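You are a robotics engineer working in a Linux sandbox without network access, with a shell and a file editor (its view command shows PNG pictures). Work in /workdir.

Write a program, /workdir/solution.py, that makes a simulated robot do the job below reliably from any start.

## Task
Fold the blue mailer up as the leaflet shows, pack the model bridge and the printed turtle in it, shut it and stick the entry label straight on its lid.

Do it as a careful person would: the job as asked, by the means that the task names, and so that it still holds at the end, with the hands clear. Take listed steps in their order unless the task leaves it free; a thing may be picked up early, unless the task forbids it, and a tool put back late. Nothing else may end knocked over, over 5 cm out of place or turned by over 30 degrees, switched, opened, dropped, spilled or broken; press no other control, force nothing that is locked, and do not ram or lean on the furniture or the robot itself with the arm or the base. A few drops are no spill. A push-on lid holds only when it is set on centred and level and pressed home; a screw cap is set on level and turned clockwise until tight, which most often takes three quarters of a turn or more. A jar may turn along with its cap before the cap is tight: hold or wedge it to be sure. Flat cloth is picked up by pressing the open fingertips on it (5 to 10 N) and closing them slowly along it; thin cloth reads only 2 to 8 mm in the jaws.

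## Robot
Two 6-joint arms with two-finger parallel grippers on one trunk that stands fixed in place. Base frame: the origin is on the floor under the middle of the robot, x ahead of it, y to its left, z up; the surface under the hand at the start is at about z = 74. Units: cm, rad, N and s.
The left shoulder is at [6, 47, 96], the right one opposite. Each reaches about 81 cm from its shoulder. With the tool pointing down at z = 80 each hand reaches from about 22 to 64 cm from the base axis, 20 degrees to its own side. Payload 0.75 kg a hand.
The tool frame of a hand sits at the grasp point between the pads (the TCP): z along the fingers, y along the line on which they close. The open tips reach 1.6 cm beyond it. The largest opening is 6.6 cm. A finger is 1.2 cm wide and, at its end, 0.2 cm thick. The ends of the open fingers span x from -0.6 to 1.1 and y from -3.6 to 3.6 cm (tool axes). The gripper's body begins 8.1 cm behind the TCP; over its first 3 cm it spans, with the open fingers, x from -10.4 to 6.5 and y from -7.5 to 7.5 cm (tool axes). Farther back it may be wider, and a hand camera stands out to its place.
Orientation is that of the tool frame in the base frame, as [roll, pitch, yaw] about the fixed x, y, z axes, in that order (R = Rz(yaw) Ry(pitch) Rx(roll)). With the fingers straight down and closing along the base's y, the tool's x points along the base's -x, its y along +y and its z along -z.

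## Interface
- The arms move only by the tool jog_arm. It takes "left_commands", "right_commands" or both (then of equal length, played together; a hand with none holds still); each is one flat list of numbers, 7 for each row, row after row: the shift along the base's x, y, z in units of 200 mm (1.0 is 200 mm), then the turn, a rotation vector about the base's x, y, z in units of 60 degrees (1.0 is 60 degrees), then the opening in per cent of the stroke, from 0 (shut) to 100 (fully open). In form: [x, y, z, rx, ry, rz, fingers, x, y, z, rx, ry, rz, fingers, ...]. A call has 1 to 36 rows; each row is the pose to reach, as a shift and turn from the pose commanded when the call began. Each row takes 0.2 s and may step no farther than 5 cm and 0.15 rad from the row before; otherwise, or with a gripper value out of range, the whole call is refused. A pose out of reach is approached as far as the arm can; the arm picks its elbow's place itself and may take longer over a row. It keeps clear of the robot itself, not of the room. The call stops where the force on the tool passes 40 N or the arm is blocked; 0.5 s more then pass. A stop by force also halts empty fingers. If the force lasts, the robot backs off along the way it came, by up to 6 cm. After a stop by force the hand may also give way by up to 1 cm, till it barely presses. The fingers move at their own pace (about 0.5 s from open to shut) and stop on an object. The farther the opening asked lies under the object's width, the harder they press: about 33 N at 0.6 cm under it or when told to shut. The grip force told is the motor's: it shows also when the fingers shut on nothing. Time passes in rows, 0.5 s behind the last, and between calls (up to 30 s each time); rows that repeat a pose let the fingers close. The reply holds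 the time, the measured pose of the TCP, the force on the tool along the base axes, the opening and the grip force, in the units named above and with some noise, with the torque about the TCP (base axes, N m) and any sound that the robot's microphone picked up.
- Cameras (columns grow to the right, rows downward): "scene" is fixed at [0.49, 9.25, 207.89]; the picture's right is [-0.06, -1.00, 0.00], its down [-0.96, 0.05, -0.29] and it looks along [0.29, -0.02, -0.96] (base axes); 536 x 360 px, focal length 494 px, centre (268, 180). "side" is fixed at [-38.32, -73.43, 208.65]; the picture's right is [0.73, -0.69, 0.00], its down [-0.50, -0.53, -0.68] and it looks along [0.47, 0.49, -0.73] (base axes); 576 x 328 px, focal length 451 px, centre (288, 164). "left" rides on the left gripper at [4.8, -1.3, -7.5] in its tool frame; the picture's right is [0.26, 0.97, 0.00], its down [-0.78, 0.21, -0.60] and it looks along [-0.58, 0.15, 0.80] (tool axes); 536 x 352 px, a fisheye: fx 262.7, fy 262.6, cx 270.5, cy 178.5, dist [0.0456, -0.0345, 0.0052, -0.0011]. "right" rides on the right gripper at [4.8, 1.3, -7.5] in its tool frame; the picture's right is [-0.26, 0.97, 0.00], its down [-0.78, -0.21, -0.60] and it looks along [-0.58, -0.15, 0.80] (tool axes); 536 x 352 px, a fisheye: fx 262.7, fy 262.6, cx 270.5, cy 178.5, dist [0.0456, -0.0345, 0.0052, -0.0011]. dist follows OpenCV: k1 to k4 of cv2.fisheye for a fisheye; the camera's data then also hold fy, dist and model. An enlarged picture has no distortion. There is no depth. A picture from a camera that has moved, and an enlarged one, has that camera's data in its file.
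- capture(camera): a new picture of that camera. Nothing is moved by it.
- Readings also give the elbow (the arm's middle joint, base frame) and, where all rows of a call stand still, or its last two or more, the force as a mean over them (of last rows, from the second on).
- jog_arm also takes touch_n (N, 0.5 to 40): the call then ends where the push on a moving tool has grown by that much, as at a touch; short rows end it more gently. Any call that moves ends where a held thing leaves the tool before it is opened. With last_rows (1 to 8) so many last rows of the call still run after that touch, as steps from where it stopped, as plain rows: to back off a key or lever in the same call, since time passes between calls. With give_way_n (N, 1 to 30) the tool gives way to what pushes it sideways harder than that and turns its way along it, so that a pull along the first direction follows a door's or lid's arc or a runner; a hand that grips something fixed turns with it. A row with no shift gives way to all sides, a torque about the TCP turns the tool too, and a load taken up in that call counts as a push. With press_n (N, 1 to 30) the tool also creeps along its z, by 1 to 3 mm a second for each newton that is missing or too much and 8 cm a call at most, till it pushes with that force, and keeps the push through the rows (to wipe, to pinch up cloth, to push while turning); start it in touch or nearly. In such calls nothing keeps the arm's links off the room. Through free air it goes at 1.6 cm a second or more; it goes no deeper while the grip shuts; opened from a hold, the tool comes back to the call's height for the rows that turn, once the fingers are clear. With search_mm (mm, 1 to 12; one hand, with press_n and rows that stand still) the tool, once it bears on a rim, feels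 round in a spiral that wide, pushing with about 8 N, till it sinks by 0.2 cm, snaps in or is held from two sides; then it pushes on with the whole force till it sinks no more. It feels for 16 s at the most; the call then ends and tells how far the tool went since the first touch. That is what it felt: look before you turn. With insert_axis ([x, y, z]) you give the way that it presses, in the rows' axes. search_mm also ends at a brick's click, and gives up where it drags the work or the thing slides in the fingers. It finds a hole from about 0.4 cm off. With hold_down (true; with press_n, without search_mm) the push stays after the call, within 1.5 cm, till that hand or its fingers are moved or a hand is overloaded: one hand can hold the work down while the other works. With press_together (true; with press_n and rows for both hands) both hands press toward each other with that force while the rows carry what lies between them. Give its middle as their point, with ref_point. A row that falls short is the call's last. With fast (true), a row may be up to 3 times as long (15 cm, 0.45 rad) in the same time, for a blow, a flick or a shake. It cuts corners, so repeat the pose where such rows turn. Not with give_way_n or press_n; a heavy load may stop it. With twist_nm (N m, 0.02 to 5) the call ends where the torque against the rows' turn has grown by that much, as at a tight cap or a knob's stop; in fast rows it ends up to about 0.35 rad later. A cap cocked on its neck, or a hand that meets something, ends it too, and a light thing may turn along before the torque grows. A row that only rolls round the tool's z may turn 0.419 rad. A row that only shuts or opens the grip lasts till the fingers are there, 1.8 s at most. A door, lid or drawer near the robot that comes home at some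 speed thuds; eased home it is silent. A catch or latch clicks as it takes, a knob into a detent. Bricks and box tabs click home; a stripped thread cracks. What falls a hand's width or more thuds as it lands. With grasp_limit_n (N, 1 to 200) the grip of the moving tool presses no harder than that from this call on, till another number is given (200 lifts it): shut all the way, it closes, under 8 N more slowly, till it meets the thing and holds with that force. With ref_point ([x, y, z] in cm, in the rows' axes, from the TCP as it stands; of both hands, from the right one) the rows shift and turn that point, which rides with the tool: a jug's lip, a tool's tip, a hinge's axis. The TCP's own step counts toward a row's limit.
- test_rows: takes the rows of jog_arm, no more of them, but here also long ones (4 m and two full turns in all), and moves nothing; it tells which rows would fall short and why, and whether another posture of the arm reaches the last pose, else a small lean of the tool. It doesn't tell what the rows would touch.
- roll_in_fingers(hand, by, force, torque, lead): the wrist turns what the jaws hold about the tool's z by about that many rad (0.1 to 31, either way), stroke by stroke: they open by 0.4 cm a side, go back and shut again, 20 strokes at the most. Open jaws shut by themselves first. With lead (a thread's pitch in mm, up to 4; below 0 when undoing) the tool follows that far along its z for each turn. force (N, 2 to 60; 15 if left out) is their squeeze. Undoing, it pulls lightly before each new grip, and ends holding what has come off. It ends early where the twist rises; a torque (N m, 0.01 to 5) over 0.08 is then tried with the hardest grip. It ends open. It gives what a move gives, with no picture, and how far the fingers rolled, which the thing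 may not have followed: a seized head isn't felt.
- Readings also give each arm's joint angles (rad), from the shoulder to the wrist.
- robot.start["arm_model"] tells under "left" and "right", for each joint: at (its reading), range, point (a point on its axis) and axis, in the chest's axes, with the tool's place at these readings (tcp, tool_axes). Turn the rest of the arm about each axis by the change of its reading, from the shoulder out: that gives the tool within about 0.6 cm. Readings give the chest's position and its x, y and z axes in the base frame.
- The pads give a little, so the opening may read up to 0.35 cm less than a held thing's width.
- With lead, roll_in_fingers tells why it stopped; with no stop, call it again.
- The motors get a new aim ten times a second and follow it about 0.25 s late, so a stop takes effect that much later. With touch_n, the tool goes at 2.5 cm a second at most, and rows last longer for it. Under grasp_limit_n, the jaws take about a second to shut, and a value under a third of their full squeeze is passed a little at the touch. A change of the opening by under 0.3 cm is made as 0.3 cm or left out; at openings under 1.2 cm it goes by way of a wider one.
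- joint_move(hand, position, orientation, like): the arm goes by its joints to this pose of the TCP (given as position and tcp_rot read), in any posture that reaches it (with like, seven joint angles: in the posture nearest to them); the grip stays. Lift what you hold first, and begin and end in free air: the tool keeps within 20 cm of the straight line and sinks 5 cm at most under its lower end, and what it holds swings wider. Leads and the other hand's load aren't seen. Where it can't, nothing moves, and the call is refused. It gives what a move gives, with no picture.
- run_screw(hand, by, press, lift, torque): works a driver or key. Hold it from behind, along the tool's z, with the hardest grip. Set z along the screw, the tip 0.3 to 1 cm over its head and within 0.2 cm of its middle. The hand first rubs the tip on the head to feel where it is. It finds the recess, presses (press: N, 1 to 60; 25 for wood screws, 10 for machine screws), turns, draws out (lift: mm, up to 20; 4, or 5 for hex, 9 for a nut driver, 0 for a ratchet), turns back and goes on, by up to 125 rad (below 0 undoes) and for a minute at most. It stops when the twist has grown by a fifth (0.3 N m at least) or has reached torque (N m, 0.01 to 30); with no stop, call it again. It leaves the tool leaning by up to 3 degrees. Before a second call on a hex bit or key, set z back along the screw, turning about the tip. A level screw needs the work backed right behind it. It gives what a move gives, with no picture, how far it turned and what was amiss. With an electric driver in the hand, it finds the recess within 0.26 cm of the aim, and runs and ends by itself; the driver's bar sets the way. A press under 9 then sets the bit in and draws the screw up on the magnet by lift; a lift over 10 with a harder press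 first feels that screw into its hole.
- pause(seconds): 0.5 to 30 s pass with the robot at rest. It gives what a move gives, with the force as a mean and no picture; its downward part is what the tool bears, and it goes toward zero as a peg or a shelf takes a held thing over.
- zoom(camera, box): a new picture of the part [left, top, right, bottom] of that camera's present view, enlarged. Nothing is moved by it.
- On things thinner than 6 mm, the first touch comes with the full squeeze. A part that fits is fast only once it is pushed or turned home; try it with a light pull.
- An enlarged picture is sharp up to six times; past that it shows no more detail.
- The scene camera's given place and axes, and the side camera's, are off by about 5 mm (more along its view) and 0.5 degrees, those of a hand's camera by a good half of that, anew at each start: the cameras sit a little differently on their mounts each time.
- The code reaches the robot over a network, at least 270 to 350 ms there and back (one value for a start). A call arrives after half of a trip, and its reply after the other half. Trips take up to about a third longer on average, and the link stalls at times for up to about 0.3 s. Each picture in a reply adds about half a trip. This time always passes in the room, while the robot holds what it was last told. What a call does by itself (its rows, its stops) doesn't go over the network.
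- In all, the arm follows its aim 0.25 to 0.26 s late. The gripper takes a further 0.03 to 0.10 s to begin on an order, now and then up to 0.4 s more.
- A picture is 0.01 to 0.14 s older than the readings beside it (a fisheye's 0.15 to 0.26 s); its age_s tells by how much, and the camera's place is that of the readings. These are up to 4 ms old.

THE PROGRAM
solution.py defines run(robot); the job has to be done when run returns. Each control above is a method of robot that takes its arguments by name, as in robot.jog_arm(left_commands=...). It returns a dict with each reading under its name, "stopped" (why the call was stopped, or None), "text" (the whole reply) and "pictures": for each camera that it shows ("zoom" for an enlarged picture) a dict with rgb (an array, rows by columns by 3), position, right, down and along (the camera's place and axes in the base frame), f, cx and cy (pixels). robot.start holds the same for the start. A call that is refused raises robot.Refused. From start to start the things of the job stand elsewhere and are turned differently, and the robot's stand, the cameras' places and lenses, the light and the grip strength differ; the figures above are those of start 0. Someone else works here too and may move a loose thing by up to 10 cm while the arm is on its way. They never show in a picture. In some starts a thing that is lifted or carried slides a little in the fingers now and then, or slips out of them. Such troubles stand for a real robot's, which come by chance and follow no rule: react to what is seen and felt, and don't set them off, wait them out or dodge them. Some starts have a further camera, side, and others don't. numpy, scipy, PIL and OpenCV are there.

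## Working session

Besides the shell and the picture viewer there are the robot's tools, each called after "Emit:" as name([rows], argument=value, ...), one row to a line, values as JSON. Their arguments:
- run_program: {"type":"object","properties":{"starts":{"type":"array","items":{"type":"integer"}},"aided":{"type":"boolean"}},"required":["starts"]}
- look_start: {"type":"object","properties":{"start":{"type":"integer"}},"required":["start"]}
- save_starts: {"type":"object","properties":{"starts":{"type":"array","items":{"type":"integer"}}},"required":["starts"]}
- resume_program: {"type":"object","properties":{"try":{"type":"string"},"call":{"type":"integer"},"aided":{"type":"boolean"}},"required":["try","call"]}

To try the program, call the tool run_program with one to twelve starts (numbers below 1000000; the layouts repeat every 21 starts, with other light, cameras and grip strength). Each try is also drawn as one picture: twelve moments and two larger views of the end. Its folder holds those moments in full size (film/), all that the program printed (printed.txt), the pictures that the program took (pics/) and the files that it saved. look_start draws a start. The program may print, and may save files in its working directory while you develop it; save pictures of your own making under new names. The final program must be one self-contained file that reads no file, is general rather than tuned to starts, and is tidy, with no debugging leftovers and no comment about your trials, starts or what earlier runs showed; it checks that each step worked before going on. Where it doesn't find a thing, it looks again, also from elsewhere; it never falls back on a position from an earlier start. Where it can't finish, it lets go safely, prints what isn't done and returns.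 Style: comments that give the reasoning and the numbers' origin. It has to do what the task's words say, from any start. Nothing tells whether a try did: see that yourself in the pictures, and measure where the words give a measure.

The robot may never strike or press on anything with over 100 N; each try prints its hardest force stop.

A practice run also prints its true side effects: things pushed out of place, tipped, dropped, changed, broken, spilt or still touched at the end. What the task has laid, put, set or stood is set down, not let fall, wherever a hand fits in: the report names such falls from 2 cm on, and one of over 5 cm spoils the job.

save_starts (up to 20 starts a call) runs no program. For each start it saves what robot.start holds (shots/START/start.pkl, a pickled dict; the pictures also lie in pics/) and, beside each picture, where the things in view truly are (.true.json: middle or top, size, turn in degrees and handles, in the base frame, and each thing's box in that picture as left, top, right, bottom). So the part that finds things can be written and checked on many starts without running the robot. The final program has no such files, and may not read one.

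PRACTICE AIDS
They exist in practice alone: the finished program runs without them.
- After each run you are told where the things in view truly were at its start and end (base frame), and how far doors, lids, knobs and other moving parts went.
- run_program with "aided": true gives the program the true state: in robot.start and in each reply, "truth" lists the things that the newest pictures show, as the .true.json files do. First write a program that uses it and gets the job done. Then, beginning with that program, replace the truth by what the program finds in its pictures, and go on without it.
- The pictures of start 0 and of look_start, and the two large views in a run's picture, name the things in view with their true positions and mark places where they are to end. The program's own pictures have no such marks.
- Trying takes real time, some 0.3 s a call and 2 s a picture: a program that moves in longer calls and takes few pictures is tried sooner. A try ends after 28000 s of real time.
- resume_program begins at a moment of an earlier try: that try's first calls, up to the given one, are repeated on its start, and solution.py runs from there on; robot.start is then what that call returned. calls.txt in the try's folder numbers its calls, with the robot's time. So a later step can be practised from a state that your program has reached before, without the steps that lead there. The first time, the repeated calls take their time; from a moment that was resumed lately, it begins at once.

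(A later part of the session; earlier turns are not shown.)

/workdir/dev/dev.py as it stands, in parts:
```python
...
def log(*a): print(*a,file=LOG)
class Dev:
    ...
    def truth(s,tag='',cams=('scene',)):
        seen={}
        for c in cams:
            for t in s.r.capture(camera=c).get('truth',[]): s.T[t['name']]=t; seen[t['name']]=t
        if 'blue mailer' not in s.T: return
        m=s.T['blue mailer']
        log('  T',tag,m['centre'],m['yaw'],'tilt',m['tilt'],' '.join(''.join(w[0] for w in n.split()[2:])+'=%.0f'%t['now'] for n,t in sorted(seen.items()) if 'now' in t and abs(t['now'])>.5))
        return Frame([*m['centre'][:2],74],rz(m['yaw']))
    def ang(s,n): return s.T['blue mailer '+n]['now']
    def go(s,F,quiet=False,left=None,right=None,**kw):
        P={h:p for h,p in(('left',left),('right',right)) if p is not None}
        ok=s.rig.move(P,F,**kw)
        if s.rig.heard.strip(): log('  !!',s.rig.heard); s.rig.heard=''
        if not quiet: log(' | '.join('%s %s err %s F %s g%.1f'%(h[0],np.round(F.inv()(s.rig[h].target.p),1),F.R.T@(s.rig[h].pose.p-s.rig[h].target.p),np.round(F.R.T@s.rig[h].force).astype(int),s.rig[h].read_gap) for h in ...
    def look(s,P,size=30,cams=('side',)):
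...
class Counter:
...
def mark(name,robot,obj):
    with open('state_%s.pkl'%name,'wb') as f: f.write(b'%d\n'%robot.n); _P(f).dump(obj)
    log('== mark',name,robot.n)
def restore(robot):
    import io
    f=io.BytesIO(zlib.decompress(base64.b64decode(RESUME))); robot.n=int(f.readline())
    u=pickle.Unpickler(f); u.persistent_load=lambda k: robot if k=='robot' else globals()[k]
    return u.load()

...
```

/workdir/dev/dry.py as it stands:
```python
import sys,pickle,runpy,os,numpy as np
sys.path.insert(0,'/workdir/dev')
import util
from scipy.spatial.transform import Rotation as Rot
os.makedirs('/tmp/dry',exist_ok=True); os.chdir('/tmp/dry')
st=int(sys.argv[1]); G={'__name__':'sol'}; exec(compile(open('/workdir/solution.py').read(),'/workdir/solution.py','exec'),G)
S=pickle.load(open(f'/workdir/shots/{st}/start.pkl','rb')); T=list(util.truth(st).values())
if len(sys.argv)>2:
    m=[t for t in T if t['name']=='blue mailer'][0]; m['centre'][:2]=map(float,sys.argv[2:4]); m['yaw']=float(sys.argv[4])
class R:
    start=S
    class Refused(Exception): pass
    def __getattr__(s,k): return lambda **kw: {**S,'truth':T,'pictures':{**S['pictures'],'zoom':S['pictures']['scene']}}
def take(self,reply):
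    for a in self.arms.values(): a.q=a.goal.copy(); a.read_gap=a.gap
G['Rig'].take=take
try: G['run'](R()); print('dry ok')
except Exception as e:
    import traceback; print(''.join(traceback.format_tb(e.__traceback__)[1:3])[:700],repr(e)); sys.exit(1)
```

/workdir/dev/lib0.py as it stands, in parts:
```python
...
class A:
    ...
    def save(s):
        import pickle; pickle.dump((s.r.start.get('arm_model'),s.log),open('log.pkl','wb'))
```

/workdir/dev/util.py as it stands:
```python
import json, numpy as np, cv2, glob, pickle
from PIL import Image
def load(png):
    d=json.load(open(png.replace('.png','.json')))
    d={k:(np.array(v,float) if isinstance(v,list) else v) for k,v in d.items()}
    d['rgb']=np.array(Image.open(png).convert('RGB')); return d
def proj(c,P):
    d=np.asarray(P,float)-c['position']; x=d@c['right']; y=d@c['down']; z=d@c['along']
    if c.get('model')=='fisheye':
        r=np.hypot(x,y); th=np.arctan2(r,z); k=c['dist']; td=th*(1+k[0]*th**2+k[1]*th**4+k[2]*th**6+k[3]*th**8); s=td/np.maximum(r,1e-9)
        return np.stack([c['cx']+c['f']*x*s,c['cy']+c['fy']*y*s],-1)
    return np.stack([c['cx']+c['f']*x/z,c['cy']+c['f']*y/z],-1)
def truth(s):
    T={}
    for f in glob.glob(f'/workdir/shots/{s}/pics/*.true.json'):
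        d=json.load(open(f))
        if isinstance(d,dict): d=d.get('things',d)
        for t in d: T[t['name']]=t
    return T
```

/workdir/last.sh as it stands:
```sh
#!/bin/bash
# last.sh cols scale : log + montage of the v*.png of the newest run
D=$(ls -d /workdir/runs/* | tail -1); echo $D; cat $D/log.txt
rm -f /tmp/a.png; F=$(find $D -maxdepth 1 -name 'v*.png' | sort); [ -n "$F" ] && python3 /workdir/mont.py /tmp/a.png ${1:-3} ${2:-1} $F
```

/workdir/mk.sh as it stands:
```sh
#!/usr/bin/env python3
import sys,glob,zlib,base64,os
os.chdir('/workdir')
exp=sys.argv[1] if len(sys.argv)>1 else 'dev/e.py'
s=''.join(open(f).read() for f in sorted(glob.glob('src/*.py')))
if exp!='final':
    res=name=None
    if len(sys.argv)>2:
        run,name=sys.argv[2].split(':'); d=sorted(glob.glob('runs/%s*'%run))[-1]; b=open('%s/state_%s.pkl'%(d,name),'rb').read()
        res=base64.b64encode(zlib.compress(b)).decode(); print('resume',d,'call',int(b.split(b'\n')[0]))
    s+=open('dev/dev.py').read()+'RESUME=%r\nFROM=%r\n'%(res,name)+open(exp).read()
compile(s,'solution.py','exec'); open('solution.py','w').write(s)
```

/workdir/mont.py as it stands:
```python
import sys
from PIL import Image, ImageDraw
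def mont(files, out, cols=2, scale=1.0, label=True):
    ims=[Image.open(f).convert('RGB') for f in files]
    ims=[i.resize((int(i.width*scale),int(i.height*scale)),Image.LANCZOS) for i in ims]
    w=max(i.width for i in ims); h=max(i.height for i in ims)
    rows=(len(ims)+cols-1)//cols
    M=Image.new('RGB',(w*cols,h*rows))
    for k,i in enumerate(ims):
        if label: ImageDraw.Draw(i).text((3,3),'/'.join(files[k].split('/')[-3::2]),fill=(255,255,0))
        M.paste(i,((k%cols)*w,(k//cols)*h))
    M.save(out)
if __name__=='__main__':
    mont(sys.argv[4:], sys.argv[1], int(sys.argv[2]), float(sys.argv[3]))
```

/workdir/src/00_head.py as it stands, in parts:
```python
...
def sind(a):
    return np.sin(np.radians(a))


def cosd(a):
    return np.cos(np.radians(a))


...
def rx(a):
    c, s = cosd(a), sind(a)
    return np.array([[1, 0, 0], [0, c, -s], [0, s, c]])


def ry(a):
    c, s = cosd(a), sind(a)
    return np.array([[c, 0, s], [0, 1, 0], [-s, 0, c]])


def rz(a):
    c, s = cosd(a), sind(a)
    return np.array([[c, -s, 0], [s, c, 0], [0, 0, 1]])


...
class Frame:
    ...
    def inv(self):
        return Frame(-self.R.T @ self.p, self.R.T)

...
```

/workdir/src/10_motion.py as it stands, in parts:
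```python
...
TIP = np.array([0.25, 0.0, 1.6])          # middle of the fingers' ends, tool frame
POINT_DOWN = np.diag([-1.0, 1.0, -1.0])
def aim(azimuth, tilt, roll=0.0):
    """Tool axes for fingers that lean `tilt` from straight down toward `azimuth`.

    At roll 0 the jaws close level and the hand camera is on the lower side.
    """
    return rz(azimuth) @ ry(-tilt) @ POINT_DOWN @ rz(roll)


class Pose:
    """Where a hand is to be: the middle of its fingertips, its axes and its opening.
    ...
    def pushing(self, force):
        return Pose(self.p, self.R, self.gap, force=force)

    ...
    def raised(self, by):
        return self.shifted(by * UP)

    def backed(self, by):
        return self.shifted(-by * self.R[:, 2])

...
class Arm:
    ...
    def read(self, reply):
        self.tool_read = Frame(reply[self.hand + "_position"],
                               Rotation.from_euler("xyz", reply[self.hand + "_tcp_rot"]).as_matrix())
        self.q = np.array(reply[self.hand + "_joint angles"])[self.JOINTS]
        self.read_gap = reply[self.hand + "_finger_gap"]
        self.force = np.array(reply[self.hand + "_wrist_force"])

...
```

Emit:
resume_program(try="016_start12", call=36, aided=true)

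```text
start 12: the program ran to its end; ended at 169 s after 82 calls; force stops 0; side effects: cp box is still touched; cp box back is still touched; picture: runs/023_start12/film.png
truly, at the start (base frame, cm): blue mailer middle [38.9, 7.0, 74.1], turned -106.0 degrees; model bridge middle [53.2, 34.7, 74.9], turned 105.0 degrees; blue mailer inside top [39.3, 6.9, 74.3], turned -106.0 degrees; printed turtle middle [43.7, 44.1, 74.8], turned 39.0 degrees; entry label middle [61.0, -20.6, 81.5], turned -99.0 degrees; blue mailer left inner wall middle [43.9, 24.3, 74.1], turned to -0.0 degrees (shut 90.0, open 0.0); blue mailer left wall top middle [43.1, 21.3, 74.1], turned to -0.0 degrees (shut 90.0, open 0.0); blue mailer left front ear middle [34.8, 19.1, 74.1], turned to -0.0 degrees (shut 90.0, open 0.0); blue mailer right front ear middle [28.9, -1.0, 74.1], turned to -0.0 degrees (shut 90.0, open 0.0); blue mailer left outer wall middle [42.2, 18.2, 74.1], turned to -0.0 degrees (shut 90.0, open 0.0); blue mailer right outer wall middle [35.6, -4.2, 74.1], turned to -0.0 degrees (shut 90.0, open 0.0); blue mailer right wall top middle [34.7, -7.3, 74.1], turned to -0.0 degrees (shut 90.0, open 0.0); blue mailer right inner wall middle [33.9, -10.3, 74.1], turned to -0.0 degrees (shut 90.0, open 0.0); blue mailer front wall middle [31.7, 9.1, 74.1], turned to 0.0 degrees (shut 90.0, open 0.0); blue mailer right back ear middle [43.0, -5.1, 74.1], turned to 0.0 degrees (shut 90.0, open 0.0); blue mailer left back ear middle [48.9, 15.0, 74.1], turned to 0.0 degrees (shut 90.0, open 0.0)
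truly, at the end (base frame, cm): blue mailer middle [41.8, 0.4, 74.1], turned -90.0 degrees; model bridge middle [53.2, 34.7, 74.9], turned 105.0 degrees; blue mailer inside top [42.2, 0.4, 74.3], turned -90.0 degrees; printed turtle middle [43.7, 44.1, 74.8], turned 39.0 degrees; entry label middle [61.0, -20.6, 81.5], turned -99.0 degrees; blue mailer back wall middle [49.3, 0.5, 74.1], turned to -0.0 degrees (shut 90.0, open 0.0); blue mailer front wall middle [34.3, 0.4, 74.2], turned to 0.3 degrees (shut 90.0, open 0.0); blue mailer left front ear middle [34.4, 10.9, 74.2], turned to 0.0 degrees (shut 90.0, open 0.0); blue mailer left back ear middle [49.1, 10.9, 74.2], turned to 0.1 degrees (shut 90.0, open 0.0); blue mailer left outer wall middle [41.7, 12.1, 74.2], turned to 0.0 degrees (shut 90.0, open 0.0); blue mailer lid middle [56.6, 0.5, 74.2], turned to 0.0 degrees (shut 90.0, open 0.0); blue mailer left wall top middle [41.7, 15.3, 74.2], turned to -0.0 degrees (shut 90.0, open 0.0); blue mailer left lid wing middle [56.6, 10.2, 74.2], turned to 0.0 degrees (shut 90.0, open 0.0); blue mailer right outer wall middle [41.8, -11.3, 74.2], turned to 0.1 degrees (shut 90.0, open 0.0); blue mailer right front ear middle [34.4, -10.1, 74.2], turned to 0.0 degrees (shut 90.0, open 0.0); blue mailer right lid wing middle [56.6, -9.3, 74.2], turned to 0.1 degrees (shut 90.0, open 0.0)
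truly, parts that move: blue mailer left inner wall turns from 90 (shut) to 0 (open) degrees: -0 at the start, -0 to -0 on the way, 0 at the end; blue mailer left wall top turns from 90 (shut) to 0 (open) degrees: -0 at the start, -0 to -0 on the way, -0 at the end; blue mailer left front ear turns from 90 (shut) to 0 (open) degrees: -0 at the start, -0 to -0 on the way, 0 at the end; blue mailer right front ear turns from 90 (shut) to 0 (open) degrees: -0 at the start, -0 to -0 on the way, 0 at the end; blue mailer left outer wall turns from 90 (shut) to 0 (open) degrees: -0 at the start, -0 to -0 on the way, 0 at the end; blue mailer right outer wall turns from 90 (shut) to 0 (open) degrees: -0 at the start, -0 to 0.1 on the way, 0.1 at the end; blue mailer right wall top turns from 90 (shut) to 0 (open) degrees: -0 at the start, -0 to -0 on the way, -0 at the end; blue mailer right inner wall turns from 90 (shut) to 0 (open) degrees: -0 at the start, -0 to -0 on the way, 0 at the end
```

```bash
cd /workdir && ./last.sh
```

```text
/workdir/runs/023_start12
  T  [41.4, 0.4, 74.2] -89.0 tilt 0 
r [-3.   4.   0.7] err [-0.06 -0.   -0.07] F [ 4 -4 22] g4.0
== mark held 41
  T  [41.4, 0.5, 74.1] -89.0 tilt 0 
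(10, 0, 5) u -0.14 pen 0.13 z 0.10 a 0.0 F -2 -5 4 | u -0.15 pen 0.15 z 0.53 a 3.7 F 1 -4 -7 | u -0.10 pen 0.55 z 1.09 a 0.4 F 1 -1 -5
  T  [41.4, 0.5, 74.1] -89.0 tilt 0 
(10, 0, 8) u -0.08 pen 0.19 z 0.15 a 0.3 F -6 -8 2 | u -0.06 pen 0.24 z 0.51 a 3.8 F 5 -5 -6 | u -0.05 pen 0.27 z 0.75 a 6.9 F 4 -4 -7
  T  [41.5, 0.5, 74.1] -89.0 tilt 0 
(10, 0, 11) u -0.16 pen 0.25 z 0.12 a 0.2 F -7 -11 2 | u -0.19 pen 0.41 z 0.56 a 4.6 F 4 -6 -7 | u -0.17 pen 0.46 z 0.95 a 7.9 F 3 -7 -7
  T  [41.7, 0.5, 74.1] -90.0 tilt 0 
(25, 0, 8) u 0.03 pen 0.13 z 0.18 a -0.0 F -3 -8 3 | u 0.06 pen 0.14 z 0.50 a 3.0 F 5 -6 -6 | u -0.96 pen 2.22 z 1.29 a 0.4 F 3 3 -5
  T  [41.7, 0.5, 74.1] -90.0 tilt 0 
(25, 0, 5) u 0.06 pen 0.09 z 0.19 a 0.3 F -10 -8 6 | u -0.52 pen 1.40 z 1.04 a 0.9 F 7 3 -4 | u -0.38 pen 1.52 z 1.46 a 0.9 F 7 2 -4
  T  [41.7, 0.5, 74.1] -90.0 tilt 0 
(15, -10, 8) u -0.03 pen 0.10 z 0.23 a -0.0 F -6 -11 6 | u -0.06 pen 0.12 z 0.45 a 2.3 F 3 -6 -6 | u -0.04 pen 0.17 z 0.86 a 5.9 F 3 -6 -6
  T  [41.7, 0.5, 74.1] -90.0 tilt 0 
(6, 0, 8) u -0.23 pen 0.17 z 0.12 a -0.0 F -4 -9 1 | u -0.21 pen 0.21 z 0.33 a 2.3 F -0 -6 -6 | u -0.13 pen 0.29 z 0.92 a 7.3 F 5 -3 -6
```

```bash
cd /workdir
cat > dev/e.py <<'E'
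def lean(inward,back,side):
    """closing axis along `inward` (azimuth), fingers leaning `back` toward inward and `side` to the left of it"""
    return rz(inward)@ry(-back)@rx(side)@POINT_DOWN
def run(robot):
    robot=Counter(robot); rig=restore(robot); d=Dev(rig); F=d.truth()
    R=lean(90,9,0)@rz(90)
    L=lambda v,z,g=3.5,R=R: Pose((-5,v,z),R,g,-np.sign(R[1,1]))
    arc=lambda a,r=5.7,**k: L(-4.65-r*cosd(a),.1+r*sind(a),**k)
    d.go(F,left=L(-11,1.5),step=1,free=True,rest=1,quiet=True)
    d.go(F,left=[L(-11,0.1),L(-10.35,0.1),arc(0).pushing((0,11,-1))],step=.4)
    for top in (10,20,30,40):
        d.go(F,left=[arc(a).pushing(rx(-a)@(0,11,2.5)) for a in (top-5,top)],step=.4); d.truth()
    d.go(F,left=[arc(40),arc(40,7),L(-11.5,2,0)],step=.5,quiet=True); d.truth('released')
    if d.ang('front wall')<5: return
    H2=lambda z: Pose((17,0,z),aim(170,15,0),6.6)
    d.go(F,right=[Pose((-3,4,3),aim(180,40,0),4),H2(3)],step=2,quiet=True); d.go(F,right=[H2(.5),H2(.5).pushing((0,0,-20))],step=.5); F=d.truth()
    mark('lifted',robot,rig)
    R2=lean(90,15,-12)@rz(90)
    d.go(F,left=[arc(3,6.5,g=0,R=R2),arc(8,5.4,g=0,R=R2)],step=.5); d.truth()
    for a in (30,60,90,110,130,140,150,160,170,178):
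        d.go(F,left=[arc(a-9,4.5,g=0,R=R2),arc(a,4.5,g=0,R=R2)],step=.6); d.truth()
        if a in(90,130,178):
            d.look(F((-2,-2,1)),30,('left','side'))
            d.go(F,left=[arc(b,4.5,g=0,R=R2) for b in list(range(a,20,-20))+[20]],quiet=True); d.truth('released')
            if a<170: d.go(F,left=[arc(b,4.5,g=0,R=R2) for b in range(30,a,20)],quiet=True)
    d.look(F((-2,-2,1)),30,('left','side'))
    mark('front',robot,rig)
E
./mk.sh dev/e.py 023:held && python3 dev/dry.py 12 41.4 .4 -89
```

```text
resume runs/023_start12 call 41
dry ok
```

Emit:
resume_program(try="023_start12", call=41, aided=true)

```text
start 12: the program ran to its end; ended at 89 s after 15 calls; force stops 0; side effects: cp box is still touched; cp box back is still touched; picture: runs/024_start12/film.png
truly, at the start (base frame, cm): blue mailer middle [38.9, 7.0, 74.1], turned -106.0 degrees; model bridge middle [53.2, 34.7, 74.9], turned 105.0 degrees; blue mailer inside top [39.3, 6.9, 74.3], turned -106.0 degrees; printed turtle middle [43.7, 44.1, 74.8], turned 39.0 degrees; entry label middle [61.0, -20.6, 81.5], turned -99.0 degrees; blue mailer left inner wall middle [43.9, 24.3, 74.1], turned to -0.0 degrees (shut 90.0, open 0.0); blue mailer left wall top middle [43.1, 21.3, 74.1], turned to -0.0 degrees (shut 90.0, open 0.0); blue mailer left front ear middle [34.8, 19.1, 74.1], turned to -0.0 degrees (shut 90.0, open 0.0); blue mailer right front ear middle [28.9, -1.0, 74.1], turned to -0.0 degrees (shut 90.0, open 0.0); blue mailer left outer wall middle [42.2, 18.2, 74.1], turned to -0.0 degrees (shut 90.0, open 0.0); blue mailer right outer wall middle [35.6, -4.2, 74.1], turned to -0.0 degrees (shut 90.0, open 0.0); blue mailer right wall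 top middle [34.7, -7.3, 74.1], turned to -0.0 degrees (shut 90.0, open 0.0); blue mailer right inner wall middle [33.9, -10.3, 74.1], turned to -0.0 degrees (shut 90.0, open 0.0); blue mailer front wall middle [31.7, 9.1, 74.1], turned to 0.0 degrees (shut 90.0, open 0.0); blue mailer right back ear middle [43.0, -5.1, 74.1], turned to 0.0 degrees (shut 90.0, open 0.0); blue mailer left back ear middle [48.9, 15.0, 74.1], turned to 0.0 degrees (shut 90.0, open 0.0)
truly, at the end (base frame, cm): blue mailer middle [41.6, 0.5, 74.1], turned -90.0 degrees; model bridge middle [53.2, 34.7, 74.9], turned 105.0 degrees; blue mailer inside top [42.0, 0.5, 74.3], turned -90.0 degrees; printed turtle middle [43.7, 44.1, 74.8], turned 39.0 degrees; entry label middle [61.0, -20.6, 81.5], turned -99.0 degrees; blue mailer back wall middle [49.1, 0.5, 74.1], turned to -0.0 degrees (shut 90.0, open 0.0); blue mailer front wall middle [34.2, 0.5, 74.2], turned to 0.1 degrees (shut 90.0, open 0.0); blue mailer left front ear middle [34.3, 11.0, 74.2], turned to 0.0 degrees (shut 90.0, open 0.0); blue mailer left back ear middle [49.0, 11.0, 74.2], turned to 0.1 degrees (shut 90.0, open 0.0); blue mailer left outer wall middle [41.6, 12.2, 74.2], turned to 0.0 degrees (shut 90.0, open 0.0); blue mailer lid middle [56.5, 0.5, 74.1], turned to 0.0 degrees (shut 90.0, open 0.0); blue mailer right back ear middle [49.0, -10.0, 74.2], turned to 0.1 degrees (shut 90.0, open 0.0); blue mailer left lid wing middle [56.4, 10.2, 74.2], turned to 0.0 degrees (shut 90.0, open 0.0); blue mailer left wall top middle [41.6, 15.4, 74.2], turned to -0.0 degrees (shut 90.0, open 0.0); blue mailer right outer wall middle [41.6, -11.2, 74.2], turned to 0.1 degrees (shut 90.0, open 0.0); blue mailer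 right front ear middle [34.3, -10.0, 74.2], turned to 0.0 degrees (shut 90.0, open 0.0)
truly, parts that move: blue mailer left inner wall turns from 90 (shut) to 0 (open) degrees: -0 at the start, -0 to -0 on the way, 0 at the end; blue mailer left wall top turns from 90 (shut) to 0 (open) degrees: -0 at the start, -0 to -0 on the way, -0 at the end; blue mailer left front ear turns from 90 (shut) to 0 (open) degrees: -0 at the start, -0 to -0 on the way, 0 at the end; blue mailer right front ear turns from 90 (shut) to 0 (open) degrees: -0 at the start, -0 to -0 on the way, 0 at the end; blue mailer left outer wall turns from 90 (shut) to 0 (open) degrees: -0 at the start, -0 to -0 on the way, 0 at the end; blue mailer right outer wall turns from 90 (shut) to 0 (open) degrees: -0 at the start, -0 to 0.1 on the way, 0.1 at the end; blue mailer right wall top turns from 90 (shut) to 0 (open) degrees: -0 at the start, -0 to -0 on the way, -0 at the end; blue mailer right inner wall turns from 90 (shut) to 0 (open) degrees: -0 at the start, -0 to -0 on the way, 0 at the end
```

```bash
cd /workdir && ./last.sh 3 .8
```

```text
/workdir/runs/024_start12
  T  [41.4, 0.5, 74.1] -89.0 tilt 0 
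l [-5.  -8.6  0.4] err [-0.19  0.51  0.15] F [ -4 -11   2] g3.6
l [-5.  -8.5  1.4] err [-0.26  0.56 -0.09] F [ 0 -8 -6] g3.7
  T  [41.6, 0.5, 74.1] -90.0 tilt 0 fw=7
l [-5.  -8.3  2.3] err [-1.58  3.2   0.29] F [ 0  0 -5] g3.5
  T  [41.6, 0.5, 74.1] -90.0 tilt 0 
l [-5.  -7.9  3.2] err [-1.54  2.86  0.12] F [ 1  0 -5] g3.5
  T  [41.6, 0.5, 74.1] -90.0 tilt 0 
l [-5.  -7.3  4. ] err [-1.49  2.6  -0.07] F [ 1  0 -5] g3.5
  T  [41.6, 0.5, 74.1] -90.0 tilt 0 
  T released [41.6, 0.5, 74.1] -90.0 tilt 0 
```

```bash
cd /workdir && python3 - <<'E'
s=open('dev/e.py').read()
a=s.index("    d.go(F,left=L(-11,1.5)"); b=s.index("    if d.ang('front wall')<5")
s=s[:a]+'''    for N,step,up in((10,.5,2.5),(10,1,2.5),(8,.5,2),(14,.5,2)):
        d.go(F,left=L(-11,1.5),step=1,free=True,rest=1,quiet=True)
        d.go(F,left=[L(-11,0.1),L(-10.35,0.1),arc(0).pushing((0,N,-4))],step=.4)
        d.go(F,left=[arc(a).pushing(rx(-a)@(0,N,up)) for a in range(5,36,5)],step=step); d.truth()
        d.go(F,left=[arc(35),arc(35,7),L(-11.5,2)],step=.5,quiet=True); F=d.truth('released')
        if d.ang('front wall')>9: break
'''+s[b:]
open('dev/e.py','w').write(s)
E
./mk.sh dev/e.py 023:held && python3 dev/dry.py 12 41.4 .4 -89
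```

```text
resume runs/023_start12 call 41
dry ok
```

Emit:
resume_program(try="023_start12", call=41, aided=true)

```text
start 12: the program ran to its end; ended at 113 s after 27 calls; force stops 0; side effects: cp box is still touched; cp box back is still touched; picture: runs/025_start12/film.png
truly, at the start (base frame, cm): blue mailer middle [38.9, 7.0, 74.1], turned -106.0 degrees; model bridge middle [53.2, 34.7, 74.9], turned 105.0 degrees; blue mailer inside top [39.3, 6.9, 74.3], turned -106.0 degrees; printed turtle middle [43.7, 44.1, 74.8], turned 39.0 degrees; entry label middle [61.0, -20.6, 81.5], turned -99.0 degrees; blue mailer left inner wall middle [43.9, 24.3, 74.1], turned to -0.0 degrees (shut 90.0, open 0.0); blue mailer left wall top middle [43.1, 21.3, 74.1], turned to -0.0 degrees (shut 90.0, open 0.0); blue mailer left front ear middle [34.8, 19.1, 74.1], turned to -0.0 degrees (shut 90.0, open 0.0); blue mailer right front ear middle [28.9, -1.0, 74.1], turned to -0.0 degrees (shut 90.0, open 0.0); blue mailer left outer wall middle [42.2, 18.2, 74.1], turned to -0.0 degrees (shut 90.0, open 0.0); blue mailer right outer wall middle [35.6, -4.2, 74.1], turned to -0.0 degrees (shut 90.0, open 0.0); blue mailer right wall top middle [34.7, -7.3, 74.1], turned to -0.0 degrees (shut 90.0, open 0.0); blue mailer right inner wall middle [33.9, -10.3, 74.1], turned to -0.0 degrees (shut 90.0, open 0.0); blue mailer front wall middle [31.7, 9.1, 74.1], turned to 0.0 degrees (shut 90.0, open 0.0); blue mailer right back ear middle [43.0, -5.1, 74.1], turned to 0.0 degrees (shut 90.0, open 0.0); blue mailer left back ear middle [48.9, 15.0, 74.1], turned to 0.0 degrees (shut 90.0, open 0.0)
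truly, at the end (base frame, cm): blue mailer middle [42.2, 0.5, 74.1], turned -93.0 degrees; model bridge middle [53.2, 34.7, 74.9], turned 105.0 degrees; blue mailer inside top [42.6, 0.5, 74.3], turned -93.0 degrees; printed turtle middle [43.7, 44.1, 74.8], turned 39.0 degrees; entry label middle [61.0, -20.6, 81.5], turned -99.0 degrees; blue mailer back wall middle [49.8, 0.1, 74.1], turned to -0.0 degrees (shut 90.0, open 0.0); blue mailer front wall middle [34.8, 0.8, 74.2], turned to 0.1 degrees (shut 90.0, open 0.0); blue mailer left front ear middle [35.4, 11.3, 74.2], turned to 0.0 degrees (shut 90.0, open 0.0); blue mailer left back ear middle [50.1, 10.6, 74.2], turned to 0.1 degrees (shut 90.0, open 0.0); blue mailer left outer wall middle [42.8, 12.2, 74.2], turned to 0.0 degrees (shut 90.0, open 0.0); blue mailer lid middle [57.1, -0.2, 74.1], turned to 0.0 degrees (shut 90.0, open 0.0); blue mailer right back ear middle [49.1, -10.3, 74.2], turned to 0.2 degrees (shut 90.0, open 0.0); blue mailer left wall top middle [42.9, 15.3, 74.2], turned to -0.0 degrees (shut 90.0, open 0.0); blue mailer left lid wing middle [57.5, 9.5, 74.2], turned to 0.0 degrees (shut 90.0, open 0.0); blue mailer right outer wall middle [41.7, -11.2, 74.2], turned to 0.2 degrees (shut 90.0, open 0.0); blue mailer right front ear middle [34.4, -9.7, 74.2], turned to 0.0 degrees (shut 90.0, open 0.0)
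truly, parts that move: blue mailer left inner wall turns from 90 (shut) to 0 (open) degrees: -0 at the start, -0 to -0 on the way, 0 at the end; blue mailer left wall top turns from 90 (shut) to 0 (open) degrees: -0 at the start, -0 to -0 on the way, -0 at the end; blue mailer left front ear turns from 90 (shut) to 0 (open) degrees: -0 at the start, -0 to -0 on the way, 0 at the end; blue mailer right front ear turns from 90 (shut) to 0 (open) degrees: -0 at the start, -0 to -0 on the way, 0 at the end; blue mailer left outer wall turns from 90 (shut) to 0 (open) degrees: -0 at the start, -0 to -0 on the way, 0 at the end; blue mailer right outer wall turns from 90 (shut) to 0 (open) degrees: -0 at the start, -0 to 0.2 on the way, 0.2 at the end; blue mailer right wall top turns from 90 (shut) to 0 (open) degrees: -0 at the start, -0 to -0 on the way, -0 at the end; blue mailer right inner wall turns from 90 (shut) to 0 (open) degrees: -0 at the start, -0 to -0 on the way, -0 at the end
```

```bash
cd /workdir && ./last.sh 3 .8
```

```text
/workdir/runs/025_start12
  T  [41.4, 0.5, 74.1] -89.0 tilt 0 
l [-5.  -8.6  0.4] err [-0.08  0.25  0.1 ] F [ -4 -11   5] g3.6
l [-5.  -7.6  3.6] err [-1.39  2.49  0.01] F [ 1  0 -5] g3.5
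  T  [41.6, 0.5, 74.1] -90.0 tilt 0 
  T released [41.6, 0.5, 74.1] -90.0 tilt 0 
l [-5.  -8.6  0.4] err [0.08 0.24 0.01] F [ -3 -10   6] g3.6
l [-5.  -7.6  3.6] err [-1.45  2.45 -0.04] F [ 0  0 -4] g3.5
  T  [41.7, 0.5, 74.1] -90.0 tilt 0 
  T released [41.7, 0.5, 74.1] -90.0 tilt 0 
l [-5.  -8.6  0.4] err [-0.11  0.23 -0.01] F [ -7 -10   5] g3.6
l [-5.  -7.6  3.6] err [-1.14  1.9  -0.05] F [ 1 -1 -5] g3.5
  T  [41.7, 0.5, 74.1] -90.0 tilt 0 
  T released [41.7, 0.5, 74.1] -90.0 tilt 0 
l [-5.  -8.6  0.4] err [-0.48  1.01  0.13] F [ -2 -10   2] g3.6
l [-5.  -7.6  3.6] err [-2.06  3.05 -0.08] F [ 0  0 -4] g3.5
  T  [42.2, 0.5, 74.1] -93.0 tilt 0 
  T released [42.2, 0.5, 74.1] -93.0 tilt 0 
```

```bash
cd /workdir && cp dev/e.py dev/e_overfold.py && cat >> dev/dev.py <<'E'
def tipzoom(d,h,finger=0,hw=45):
    rig=d.rig; robot=d.r
    c=robot.capture(camera=h)['pictures'][h]
    dd=rig[h].tool_read(TIP+np.array([0,finger*rig[h].gap/2,0]))-c['position']; x,y,z=dd@c['right'],dd@c['down'],dd@c['along']; u,v=c['cx']+c['f']*x/z,c['cy']+c['f']*y/z
    Image.fromarray(robot.zoom(camera=h,box=[int(u-hw),int(v-hw*.66),int(u+hw),int(v+hw*.66)])['pictures']['zoom']['rgb']).save('v%02d.png'%d.n); d.n+=1
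def lean(inward,back,side):
    """closing axis along `inward` (azimuth), fingers leaning `back` toward inward and `side` to the left of it"""
    return rz(inward)@ry(-back)@rx(side)@POINT_DOWN
E
cat > dev/e.py <<'E'
def run(robot):
    robot=Counter(robot); rig=restore(robot); d=Dev(rig); F=d.truth()
    R=lean(90,12,0)@rz(90)
    L=lambda v,z,g=3.5,R=R: Pose((-4,v,z),R,g,-np.sign(R[1,1]))
    arc=lambda a,r=5.7,**k: L(-4.65-r*cosd(a),.1+r*sind(a),**k)
    for N in (10,6):
        d.go(F,left=L(-11,1.5),step=1,free=True,rest=1,quiet=True)
        d.go(F,left=[L(-11,0.1),L(-10.35,0.1),arc(0).pushing((0,N,-4))],step=.4)
        for A in range(0,22,2):
            d.go(F,left=arc(A).pushing(rx(-A)@(0,N,0)),quiet=True)
            a=rig['left']; p=a.pose; t=F.inv()(p.p-np.sign(R[1,1])*p.gap/2*p.R[:,1])
            T={t['name']:t for t in robot.capture(camera='left')['truth']}; w=T['blue mailer front wall']
            log(A,'u %.2f pen %.2f z %.2f (%.2f) a %.1f rel %.2f F %.1f %.1f %.1f'%(t[0]+4,t[1]+10.35,t[2],.1+5.7*sind(A),w['now'],t[2]-5.7*sind(w['now']),*(F.R.T@a.force)),w['pivot'])
            if N==10 and A in(0,6,10,14): tipzoom(d,'left',-np.sign(R[1,1]))
            if t[1]>-9.2: break
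        d.go(F,left=[arc(A),arc(A,7),L(-11.5,2)],step=.5,quiet=True); F=d.truth('released')
E
./mk.sh dev/e.py 023:held && python3 dev/dry.py 12 41.4 .4 -89
```

```text
resume runs/023_start12 call 41
dry ok
```

Emit:
resume_program(try="023_start12", call=41, aided=true)

```text
start 12: the program ran to its end; ended at 112 s after 49 calls; force stops 0; side effects: cp box is still touched; cp box back is still touched; picture: runs/026_start12/film.png
truly, at the start (base frame, cm): blue mailer middle [38.9, 7.0, 74.1], turned -106.0 degrees; model bridge middle [53.2, 34.7, 74.9], turned 105.0 degrees; blue mailer inside top [39.3, 6.9, 74.3], turned -106.0 degrees; printed turtle middle [43.7, 44.1, 74.8], turned 39.0 degrees; entry label middle [61.0, -20.6, 81.5], turned -99.0 degrees; blue mailer left inner wall middle [43.9, 24.3, 74.1], turned to -0.0 degrees (shut 90.0, open 0.0); blue mailer left wall top middle [43.1, 21.3, 74.1], turned to -0.0 degrees (shut 90.0, open 0.0); blue mailer left front ear middle [34.8, 19.1, 74.1], turned to -0.0 degrees (shut 90.0, open 0.0); blue mailer right front ear middle [28.9, -1.0, 74.1], turned to -0.0 degrees (shut 90.0, open 0.0); blue mailer left outer wall middle [42.2, 18.2, 74.1], turned to -0.0 degrees (shut 90.0, open 0.0); blue mailer right outer wall middle [35.6, -4.2, 74.1], turned to -0.0 degrees (shut 90.0, open 0.0); blue mailer right wall top middle [34.7, -7.3, 74.1], turned to -0.0 degrees (shut 90.0, open 0.0); blue mailer right inner wall middle [33.9, -10.3, 74.1], turned to -0.0 degrees (shut 90.0, open 0.0); blue mailer front wall middle [31.7, 9.1, 74.1], turned to 0.0 degrees (shut 90.0, open 0.0); blue mailer right back ear middle [43.0, -5.1, 74.1], turned to 0.0 degrees (shut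 90.0, open 0.0); blue mailer left back ear middle [48.9, 15.0, 74.1], turned to 0.0 degrees (shut 90.0, open 0.0)
truly, at the end (base frame, cm): blue mailer middle [41.7, 0.4, 74.1], turned -89.0 degrees; model bridge middle [53.2, 34.7, 74.9], turned 105.0 degrees; blue mailer inside top [42.1, 0.4, 74.3], turned -89.0 degrees; printed turtle middle [43.7, 44.1, 74.8], turned 39.0 degrees; entry label middle [61.0, -20.6, 81.5], turned -99.0 degrees; blue mailer back wall middle [49.2, 0.5, 74.1], turned to -0.0 degrees (shut 90.0, open 0.0); blue mailer front wall middle [34.2, 0.3, 74.2], turned to 0.1 degrees (shut 90.0, open 0.0); blue mailer left front ear middle [34.2, 10.8, 74.2], turned to 0.0 degrees (shut 90.0, open 0.0); blue mailer left back ear middle [48.9, 11.0, 74.2], turned to 0.0 degrees (shut 90.0, open 0.0); blue mailer left outer wall middle [41.6, 12.1, 74.2], turned to 0.0 degrees (shut 90.0, open 0.0); blue mailer lid middle [56.6, 0.6, 74.2], turned to 0.0 degrees (shut 90.0, open 0.0); blue mailer right back ear middle [49.2, -10.0, 74.2], turned to 0.1 degrees (shut 90.0, open 0.0); blue mailer left lid wing middle [56.4, 10.3, 74.2], turned to 0.0 degrees (shut 90.0, open 0.0); blue mailer left wall top middle [41.5, 15.3, 74.2], turned to -0.0 degrees (shut 90.0, open 0.0); blue mailer right outer wall middle [41.8, -11.3, 74.2], turned to 0.1 degrees (shut 90.0, open 0.0); blue mailer right front ear middle [34.5, -10.2, 74.2], turned to 0.0 degrees (shut 90.0, open 0.0)
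truly, parts that move: blue mailer left inner wall turns from 90 (shut) to 0 (open) degrees: -0 at the start, -0 to -0 on the way, 0 at the end; blue mailer left wall top turns from 90 (shut) to 0 (open) degrees: -0 at the start, -0 to -0 on the way, -0 at the end; blue mailer left front ear turns from 90 (shut) to 0 (open) degrees: -0 at the start, -0 to -0 on the way, 0 at the end; blue mailer right front ear turns from 90 (shut) to 0 (open) degrees: -0 at the start, -0 to -0 on the way, 0 at the end; blue mailer left outer wall turns from 90 (shut) to 0 (open) degrees: -0 at the start, -0 to -0 on the way, 0 at the end; blue mailer right outer wall turns from 90 (shut) to 0 (open) degrees: -0 at the start, -0 to 0.1 on the way, 0.1 at the end; blue mailer right wall top turns from 90 (shut) to 0 (open) degrees: -0 at the start, -0 to -0 on the way, -0 at the end; blue mailer right inner wall turns from 90 (shut) to 0 (open) degrees: -0 at the start, -0 to -0 on the way, -0 at the end
```

```bash
cd /workdir && ./last.sh 4 .6
```

```text
/workdir/runs/026_start12
  T  [41.4, 0.5, 74.1] -89.0 tilt 0 
l [-4.  -8.6  0.5] err [-0.12  0.23  0.1 ] F [ -3 -10   5] g3.6
0 u -0.16 pen 0.19 z 0.20 (0.10) a 0.1 rel 0.19 F -4.5 -10.1 1.2 [36.8, 0.4, 74.2]
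2 u -0.17 pen 0.21 z 0.27 (0.30) a 1.2 rel 0.15 F 0.9 -7.5 -4.6 [36.8, 0.4, 74.1]
4 u -0.13 pen 0.49 z 0.42 (0.50) a 2.9 rel 0.13 F 8.4 -4.3 -6.4 [37.0, 0.4, 74.2]
6 u -0.18 pen 0.48 z 0.56 (0.70) a 4.5 rel 0.12 F 5.3 -4.5 -5.9 [37.0, 0.4, 74.2]
8 u -0.13 pen 0.52 z 0.76 (0.89) a 5.9 rel 0.18 F 5.4 -4.4 -6.4 [37.0, 0.4, 74.2]
10 u -0.17 pen 0.52 z 0.86 (1.09) a 7.0 rel 0.17 F 4.9 -4.6 -7.3 [37.0, 0.4, 74.2]
12 u -0.16 pen 0.53 z 1.01 (1.29) a 8.6 rel 0.15 F 7.9 -3.2 -7.5 [37.0, 0.4, 74.2]
14 u -1.53 pen 2.86 z 1.57 (1.48) a -0.0 rel 1.57 F -0.4 1.7 -5.4 [37.0, 0.4, 74.1]
  T released [41.7, 0.4, 74.1] -89.0 tilt 0 
l [-4.  -8.6  0.5] err [-0.12  0.2   0.04] F [-5 -7  5] g3.6
0 u -0.08 pen 0.22 z 0.16 (0.10) a -0.0 rel 0.16 F 0.3 -5.5 3.2 [37.0, 0.4, 74.1]
2 u -0.09 pen 0.22 z 0.16 (0.30) a 0.1 rel 0.15 F 5.3 -2.4 -6.4 [37.0, 0.4, 74.1]
4 u -0.14 pen 0.20 z 0.33 (0.50) a 2.5 rel 0.08 F 5.6 -1.6 -6.3 [37.1, 0.4, 74.2]
6 u -0.11 pen 0.23 z 0.53 (0.70) a 3.8 rel 0.15 F 6.5 -2.3 -5.9 [37.1, 0.4, 74.2]
8 u -0.12 pen 0.21 z 0.58 (0.89) a 5.0 rel 0.08 F 4.9 -1.2 -7.0 [37.1, 0.4, 74.2]
10 u -0.05 pen 0.25 z 0.92 (1.09) a 0.1 rel 0.91 F 7.8 -0.9 -6.8 [37.1, 0.4, 74.1]
12 u -0.69 pen 1.90 z 1.55 (1.29) a 0.1 rel 1.54 F 4.7 3.6 -4.6 [37.1, 0.4, 74.1]
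  T released [41.7, 0.4, 74.1] -89.0 tilt 0 
```

View /tmp/a.png

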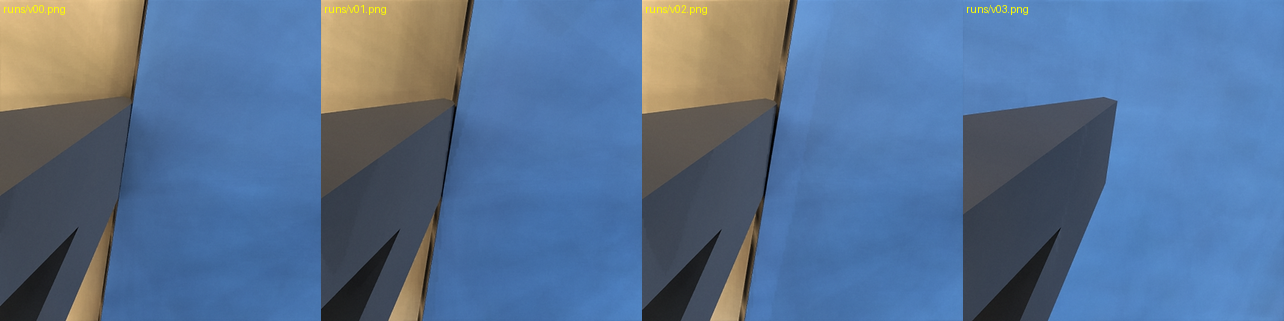

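```bash
cd /workdir
python3 - <<'E'
s=open('dev/e_overfold.py').read()
s=s[s.index('def run'):]
a=s.index("    for N,step,up"); b=s.index("    if d.ang('front wall')<5")
s=s[:a]+'''    H=Pose((-3,4,.7),aim(180,40,0),4)
    R=lean(90,9,0)@rz(90); L=lambda v,z,g=3.5,R=R: Pose((-3.5,v,z),R,g,-np.sign(R[1,1]))
    for N,step in((16,.5),(20,.5)):
        d.go(F,left=L(-11,1.5),step=1,free=True,rest=1,quiet=True)
        d.go(F,left=[L(-11,0.1),L(-10.35,0.1).pushing((0,2,-3))],step=.4,quiet=True)
        d.go(F,left=arc(0).pushing((0,N,-4)),right=H.pushing((0,-N*.6,-25)))
        d.go(F,left=[arc(a).pushing(rx(-a)@(0,N,min(.45*a,6))) for a in range(4,37,4)],step=step); d.truth()
        d.go(F,left=[arc(35),arc(35,7),L(-11.5,2)],right=H.pushing((0,0,-25)),step=.5,quiet=True); F=d.truth('released')
        if d.ang('front wall')>9: break
'''+s[b:]
open('dev/e.py','w').write(s)
E
./mk.sh dev/e.py 023:held && python3 dev/dry.py 12 41.4 .4 -89
```

```text
resume runs/023_start12 call 41
dry ok
```

Emit:
resume_program(try="023_start12", call=41, aided=true)

```text
start 12: the program ran to its end; ended at 136 s after 51 calls; force stops 0; side effects: cp box right inner is still touched; picture: runs/027_start12/film.png
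truly, at the start (base frame, cm): blue mailer middle [38.9, 7.0, 74.1], turned -106.0 degrees; model bridge middle [53.2, 34.7, 74.9], turned 105.0 degrees; blue mailer inside top [39.3, 6.9, 74.3], turned -106.0 degrees; printed turtle middle [43.7, 44.1, 74.8], turned 39.0 degrees; entry label middle [61.0, -20.6, 81.5], turned -99.0 degrees; blue mailer left inner wall middle [43.9, 24.3, 74.1], turned to -0.0 degrees (shut 90.0, open 0.0); blue mailer left wall top middle [43.1, 21.3, 74.1], turned to -0.0 degrees (shut 90.0, open 0.0); blue mailer left front ear middle [34.8, 19.1, 74.1], turned to -0.0 degrees (shut 90.0, open 0.0); blue mailer right front ear middle [28.9, -1.0, 74.1], turned to -0.0 degrees (shut 90.0, open 0.0); blue mailer left outer wall middle [42.2, 18.2, 74.1], turned to -0.0 degrees (shut 90.0, open 0.0); blue mailer right outer wall middle [35.6, -4.2, 74.1], turned to -0.0 degrees (shut 90.0, open 0.0); blue mailer right wall top middle [34.7, -7.3, 74.1], turned to -0.0 degrees (shut 90.0, open 0.0); blue mailer right inner wall middle [33.9, -10.3, 74.1], turned to -0.0 degrees (shut 90.0, open 0.0); blue mailer front wall middle [31.7, 9.1, 74.1], turned to 0.0 degrees (shut 90.0, open 0.0); blue mailer right back ear middle [43.0, -5.1, 74.1], turned to 0.0 degrees (shut 90.0, open 0.0); blue mailer left back ear middle [48.9, 15.0, 74.1], turned to 0.0 degrees (shut 90.0, open 0.0)
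truly, at the end (base frame, cm): blue mailer middle [44.3, -0.3, 74.2], turned -98.0 degrees; model bridge middle [53.2, 34.7, 74.9], turned 105.0 degrees; blue mailer inside top [44.7, -0.3, 74.3], turned -98.0 degrees; printed turtle middle [43.7, 44.1, 74.8], turned 39.0 degrees; entry label middle [61.0, -20.6, 81.5], turned -99.0 degrees; blue mailer right inner wall middle [41.9, -18.1, 74.1], turned to 0.3 degrees (shut 90.0, open 0.0); blue mailer right wall top middle [42.3, -15.0, 74.1], turned to -0.3 degrees (shut 90.0, open 0.0); blue mailer right outer wall middle [42.7, -11.8, 74.2], turned to 0.0 degrees (shut 90.0, open 0.0); blue mailer front wall middle [37.1, 0.7, 75.1], turned to 20.4 degrees (shut 90.0, open 0.0); blue mailer right front ear middle [35.8, -9.7, 75.1], turned to 0.1 degrees (shut 90.0, open 0.0); blue mailer right back ear middle [50.2, -11.6, 74.2], turned to 1.4 degrees (shut 90.0, open 0.0); blue mailer left front ear middle [38.6, 11.1, 75.1], turned to -0.0 degrees (shut 90.0, open 0.0); blue mailer left outer wall middle [45.8, 11.3, 74.2], turned to 0.0 degrees (shut 90.0, open 0.0); blue mailer right lid wing middle [57.7, -11.9, 74.2], turned to 1.4 degrees (shut 90.0, open 0.0); blue mailer left wall top middle [46.3, 14.5, 74.2], turned to -0.0 degrees (shut 90.0, open 0.0); blue mailer back wall middle [51.8, -1.2, 74.2], turned to 0.1 degrees (shut 90.0, open 0.0)
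truly, parts that move: blue mailer left inner wall turns from 90 (shut) to 0 (open) degrees: -0 at the start, -0 to -0 on the way, 0 at the end; blue mailer left wall top turns from 90 (shut) to 0 (open) degrees: -0 at the start, -0 to -0 on the way, -0 at the end; blue mailer left front ear turns from 90 (shut) to 0 (open) degrees: -0 at the start, -0 to -0 on the way, -0 at the end; blue mailer right front ear turns from 90 (shut) to 0 (open) degrees: -0 at the start, -0 to 0.1 on the way, 0.1 at the end; blue mailer left outer wall turns from 90 (shut) to 0 (open) degrees: -0 at the start, -0 to -0 on the way, 0 at the end; blue mailer right outer wall turns from 90 (shut) to 0 (open) degrees: -0 at the start, -0.1 to 3.7 on the way, 0 at the end; blue mailer right wall top turns from 90 (shut) to 0 (open) degrees: -0 at the start, -0.3 to -0 on the way, -0.3 at the end; blue mailer right inner wall turns from 90 (shut) to 0 (open) degrees: -0 at the start, -0 to 0.4 on the way, 0.3 at the end
```

```bash
cd /workdir && ./last.sh 3 .7
```

```text
/workdir/runs/027_start12
  T  [41.4, 0.5, 74.1] -89.0 tilt 0 
l [-3.5 -8.6  0.4] err [-0.18  0.33  0.01] F [ -7 -17   5] g3.7 | r [-3.   4.   0.7] err [-0.    0.03  0.01] F [ 6  5 28] g4.0
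l [-3.5 -7.5  3.7] err [-0.18  0.41  0.3 ] F [  0 -14   1] g3.7
  T  [41.4, 0.5, 74.1] -89.0 tilt 0 fw=41
  T released [41.4, 0.5, 74.1] -89.0 tilt 0 fw=17
r [17.   0.   0.5] err [ 0.07 -0.07 -0.07] F [-1  1 21] g6.6
  T  [41.1, 0.1, 74.2] -89.0 tilt 0 fw=17
== mark lifted 54
l [ -3.5 -10.    0.9] err [-0.08 -0.43 -0.33] F [-3 -4 -2] g0.0
  T  [41.1, 0.1, 74.2] -89.0 tilt 0 fw=14
l [-3.5 -8.5  2.4] err [-0.28 -0.82 -0.57] F [-4 -5 -6] g0.0
  T  [41.6, 0.0, 74.2] -90.0 tilt 0 fw=26
l [-3.5 -6.9  4. ] err [-0.33 -0.95 -0.68] F [-7 -6 -6] g0.0
  T  [42.5, 0.0, 74.7] -93.0 tilt 4 fw=36 rbe=3 rlw=2 row=4
l [-3.5 -4.6  4.6] err [-0.51 -0.65 -0.59] F [-14 -10   3] g0.0
  T  [44.3, -0.3, 74.6] -98.0 tilt 3 fw=42 rbe=3 rlw=2 row=3
  T released [44.3, -0.3, 74.2] -98.0 tilt 0 fw=20 rbe=1 rlw=1
l [-3.5 -3.1  4.3] err [-0.06 -0.05  0.01] F [-7 -4  1] g0.0
  T  [44.3, -0.3, 74.2] -98.0 tilt 0 fw=20 rbe=1 rlw=1
l [-3.5 -1.8  3.5] err [0.18 0.2  0.07] F [-1 -1  2] g0.0
  T  [44.3, -0.3, 74.2] -98.0 tilt 0 fw=20 rbe=1
  T released [44.3, -0.3, 74.2] -98.0 tilt 0 fw=20 rbe=1 rlw=1
l [-3.5 -1.2  3. ] err [0.08 0.04 0.02] F [-6 -4  1] g0.0
  T  [44.3, -0.3, 74.2] -98.0 tilt 0 fw=20 rbe=1
l [-3.5 -0.8  2.3] err [-0.05  0.03 -0.02] F [-5 -3  3] g0.0
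  T  [44.3, -0.3, 74.2] -98.0 tilt 0 fw=20 rbe=1
l [-3.5 -0.4  1.6] err [-0.02  0.18  0.03] F [-6 -4  2] g0.0
  T  [44.3, -0.3, 74.2] -98.0 tilt 0 fw=20 rbe=1
l [-3.5 -0.2  0.9] err [0.07 0.08 0.08] F [-6 -4  3] g0.0
  T  [44.3, -0.3, 74.2] -98.0 tilt 0 fw=20 rbe=1
l [-3.5 -0.2  0.3] err [0.23 0.21 0.34] F [-2 -2  3] g0.0
  T  [44.3, -0.3, 74.2] -98.0 tilt 0 fw=20 rbe=1
  T released [44.3, -0.3, 74.2] -98.0 tilt 0 fw=20 rbe=1 rlw=1
== mark front 92
```

```bash
cd /workdir
cat > dev/e.py <<'E'
def run(robot):
    robot=Counter(robot); rig=restore(robot); d=Dev(rig); F=d.truth()
    R=lean(90,9,-5)@rz(90); L=lambda v,z,g=3.5: Pose((-6,v,z),R,g,-np.sign(R[1,1]))
    arc=lambda a,r=5.7,**k: L(-4.65-r*cosd(a),.1+r*sind(a),**k)
    H=Pose((-2.5,1.5,.8),aim(180,48,0),1)
    d.go(F,right=[Pose((-3,4,3),aim(180,40,0),4),H.raised(2),H,H.pushing((0,0,-25))],step=.7)
    N=16
    d.go(F,left=L(-11,1.5),step=1,free=True,rest=1,quiet=True)
    d.go(F,left=[L(-11,0.1),L(-10.35,0.1).pushing((0,2,-3))],step=.4,quiet=True)
    d.go(F,left=arc(0).pushing((0,N,-4)),right=H.pushing((0,-N*.6,-25)))
    d.go(F,left=[arc(a).pushing(rx(-a)@(0,np.interp(a,[30,60],[N,4]),min(.45*a,6))) for a in range(4,61,4)],step=.5); d.truth()
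    if d.ang('front wall')<9: return
    mark('up',robot,rig)
    for a in (70,80,90,100,110,120,130,140,150,160,170,178):
        if a==80: R=lean(90,9,-20)@rz(90)
        if a==140: d.go(F,right=[H,H.backed(12)])
        d.go(F,left=arc(a-3,4.9).pushing(rx(-a)@(0,0,8)),step=.5); d.truth()
        if a in(90,130,178): d.look(F((-2,-2,1)),30,('left','side'))
    d.go(F,left=[arc(b,4.9) for b in list(range(170,30,-10))],quiet=True); d.truth('released')
E
./mk.sh dev/e.py 023:held && python3 dev/dry.py 12 41.4 .4 -89
```

```text
resume runs/023_start12 call 41
dry ok
```

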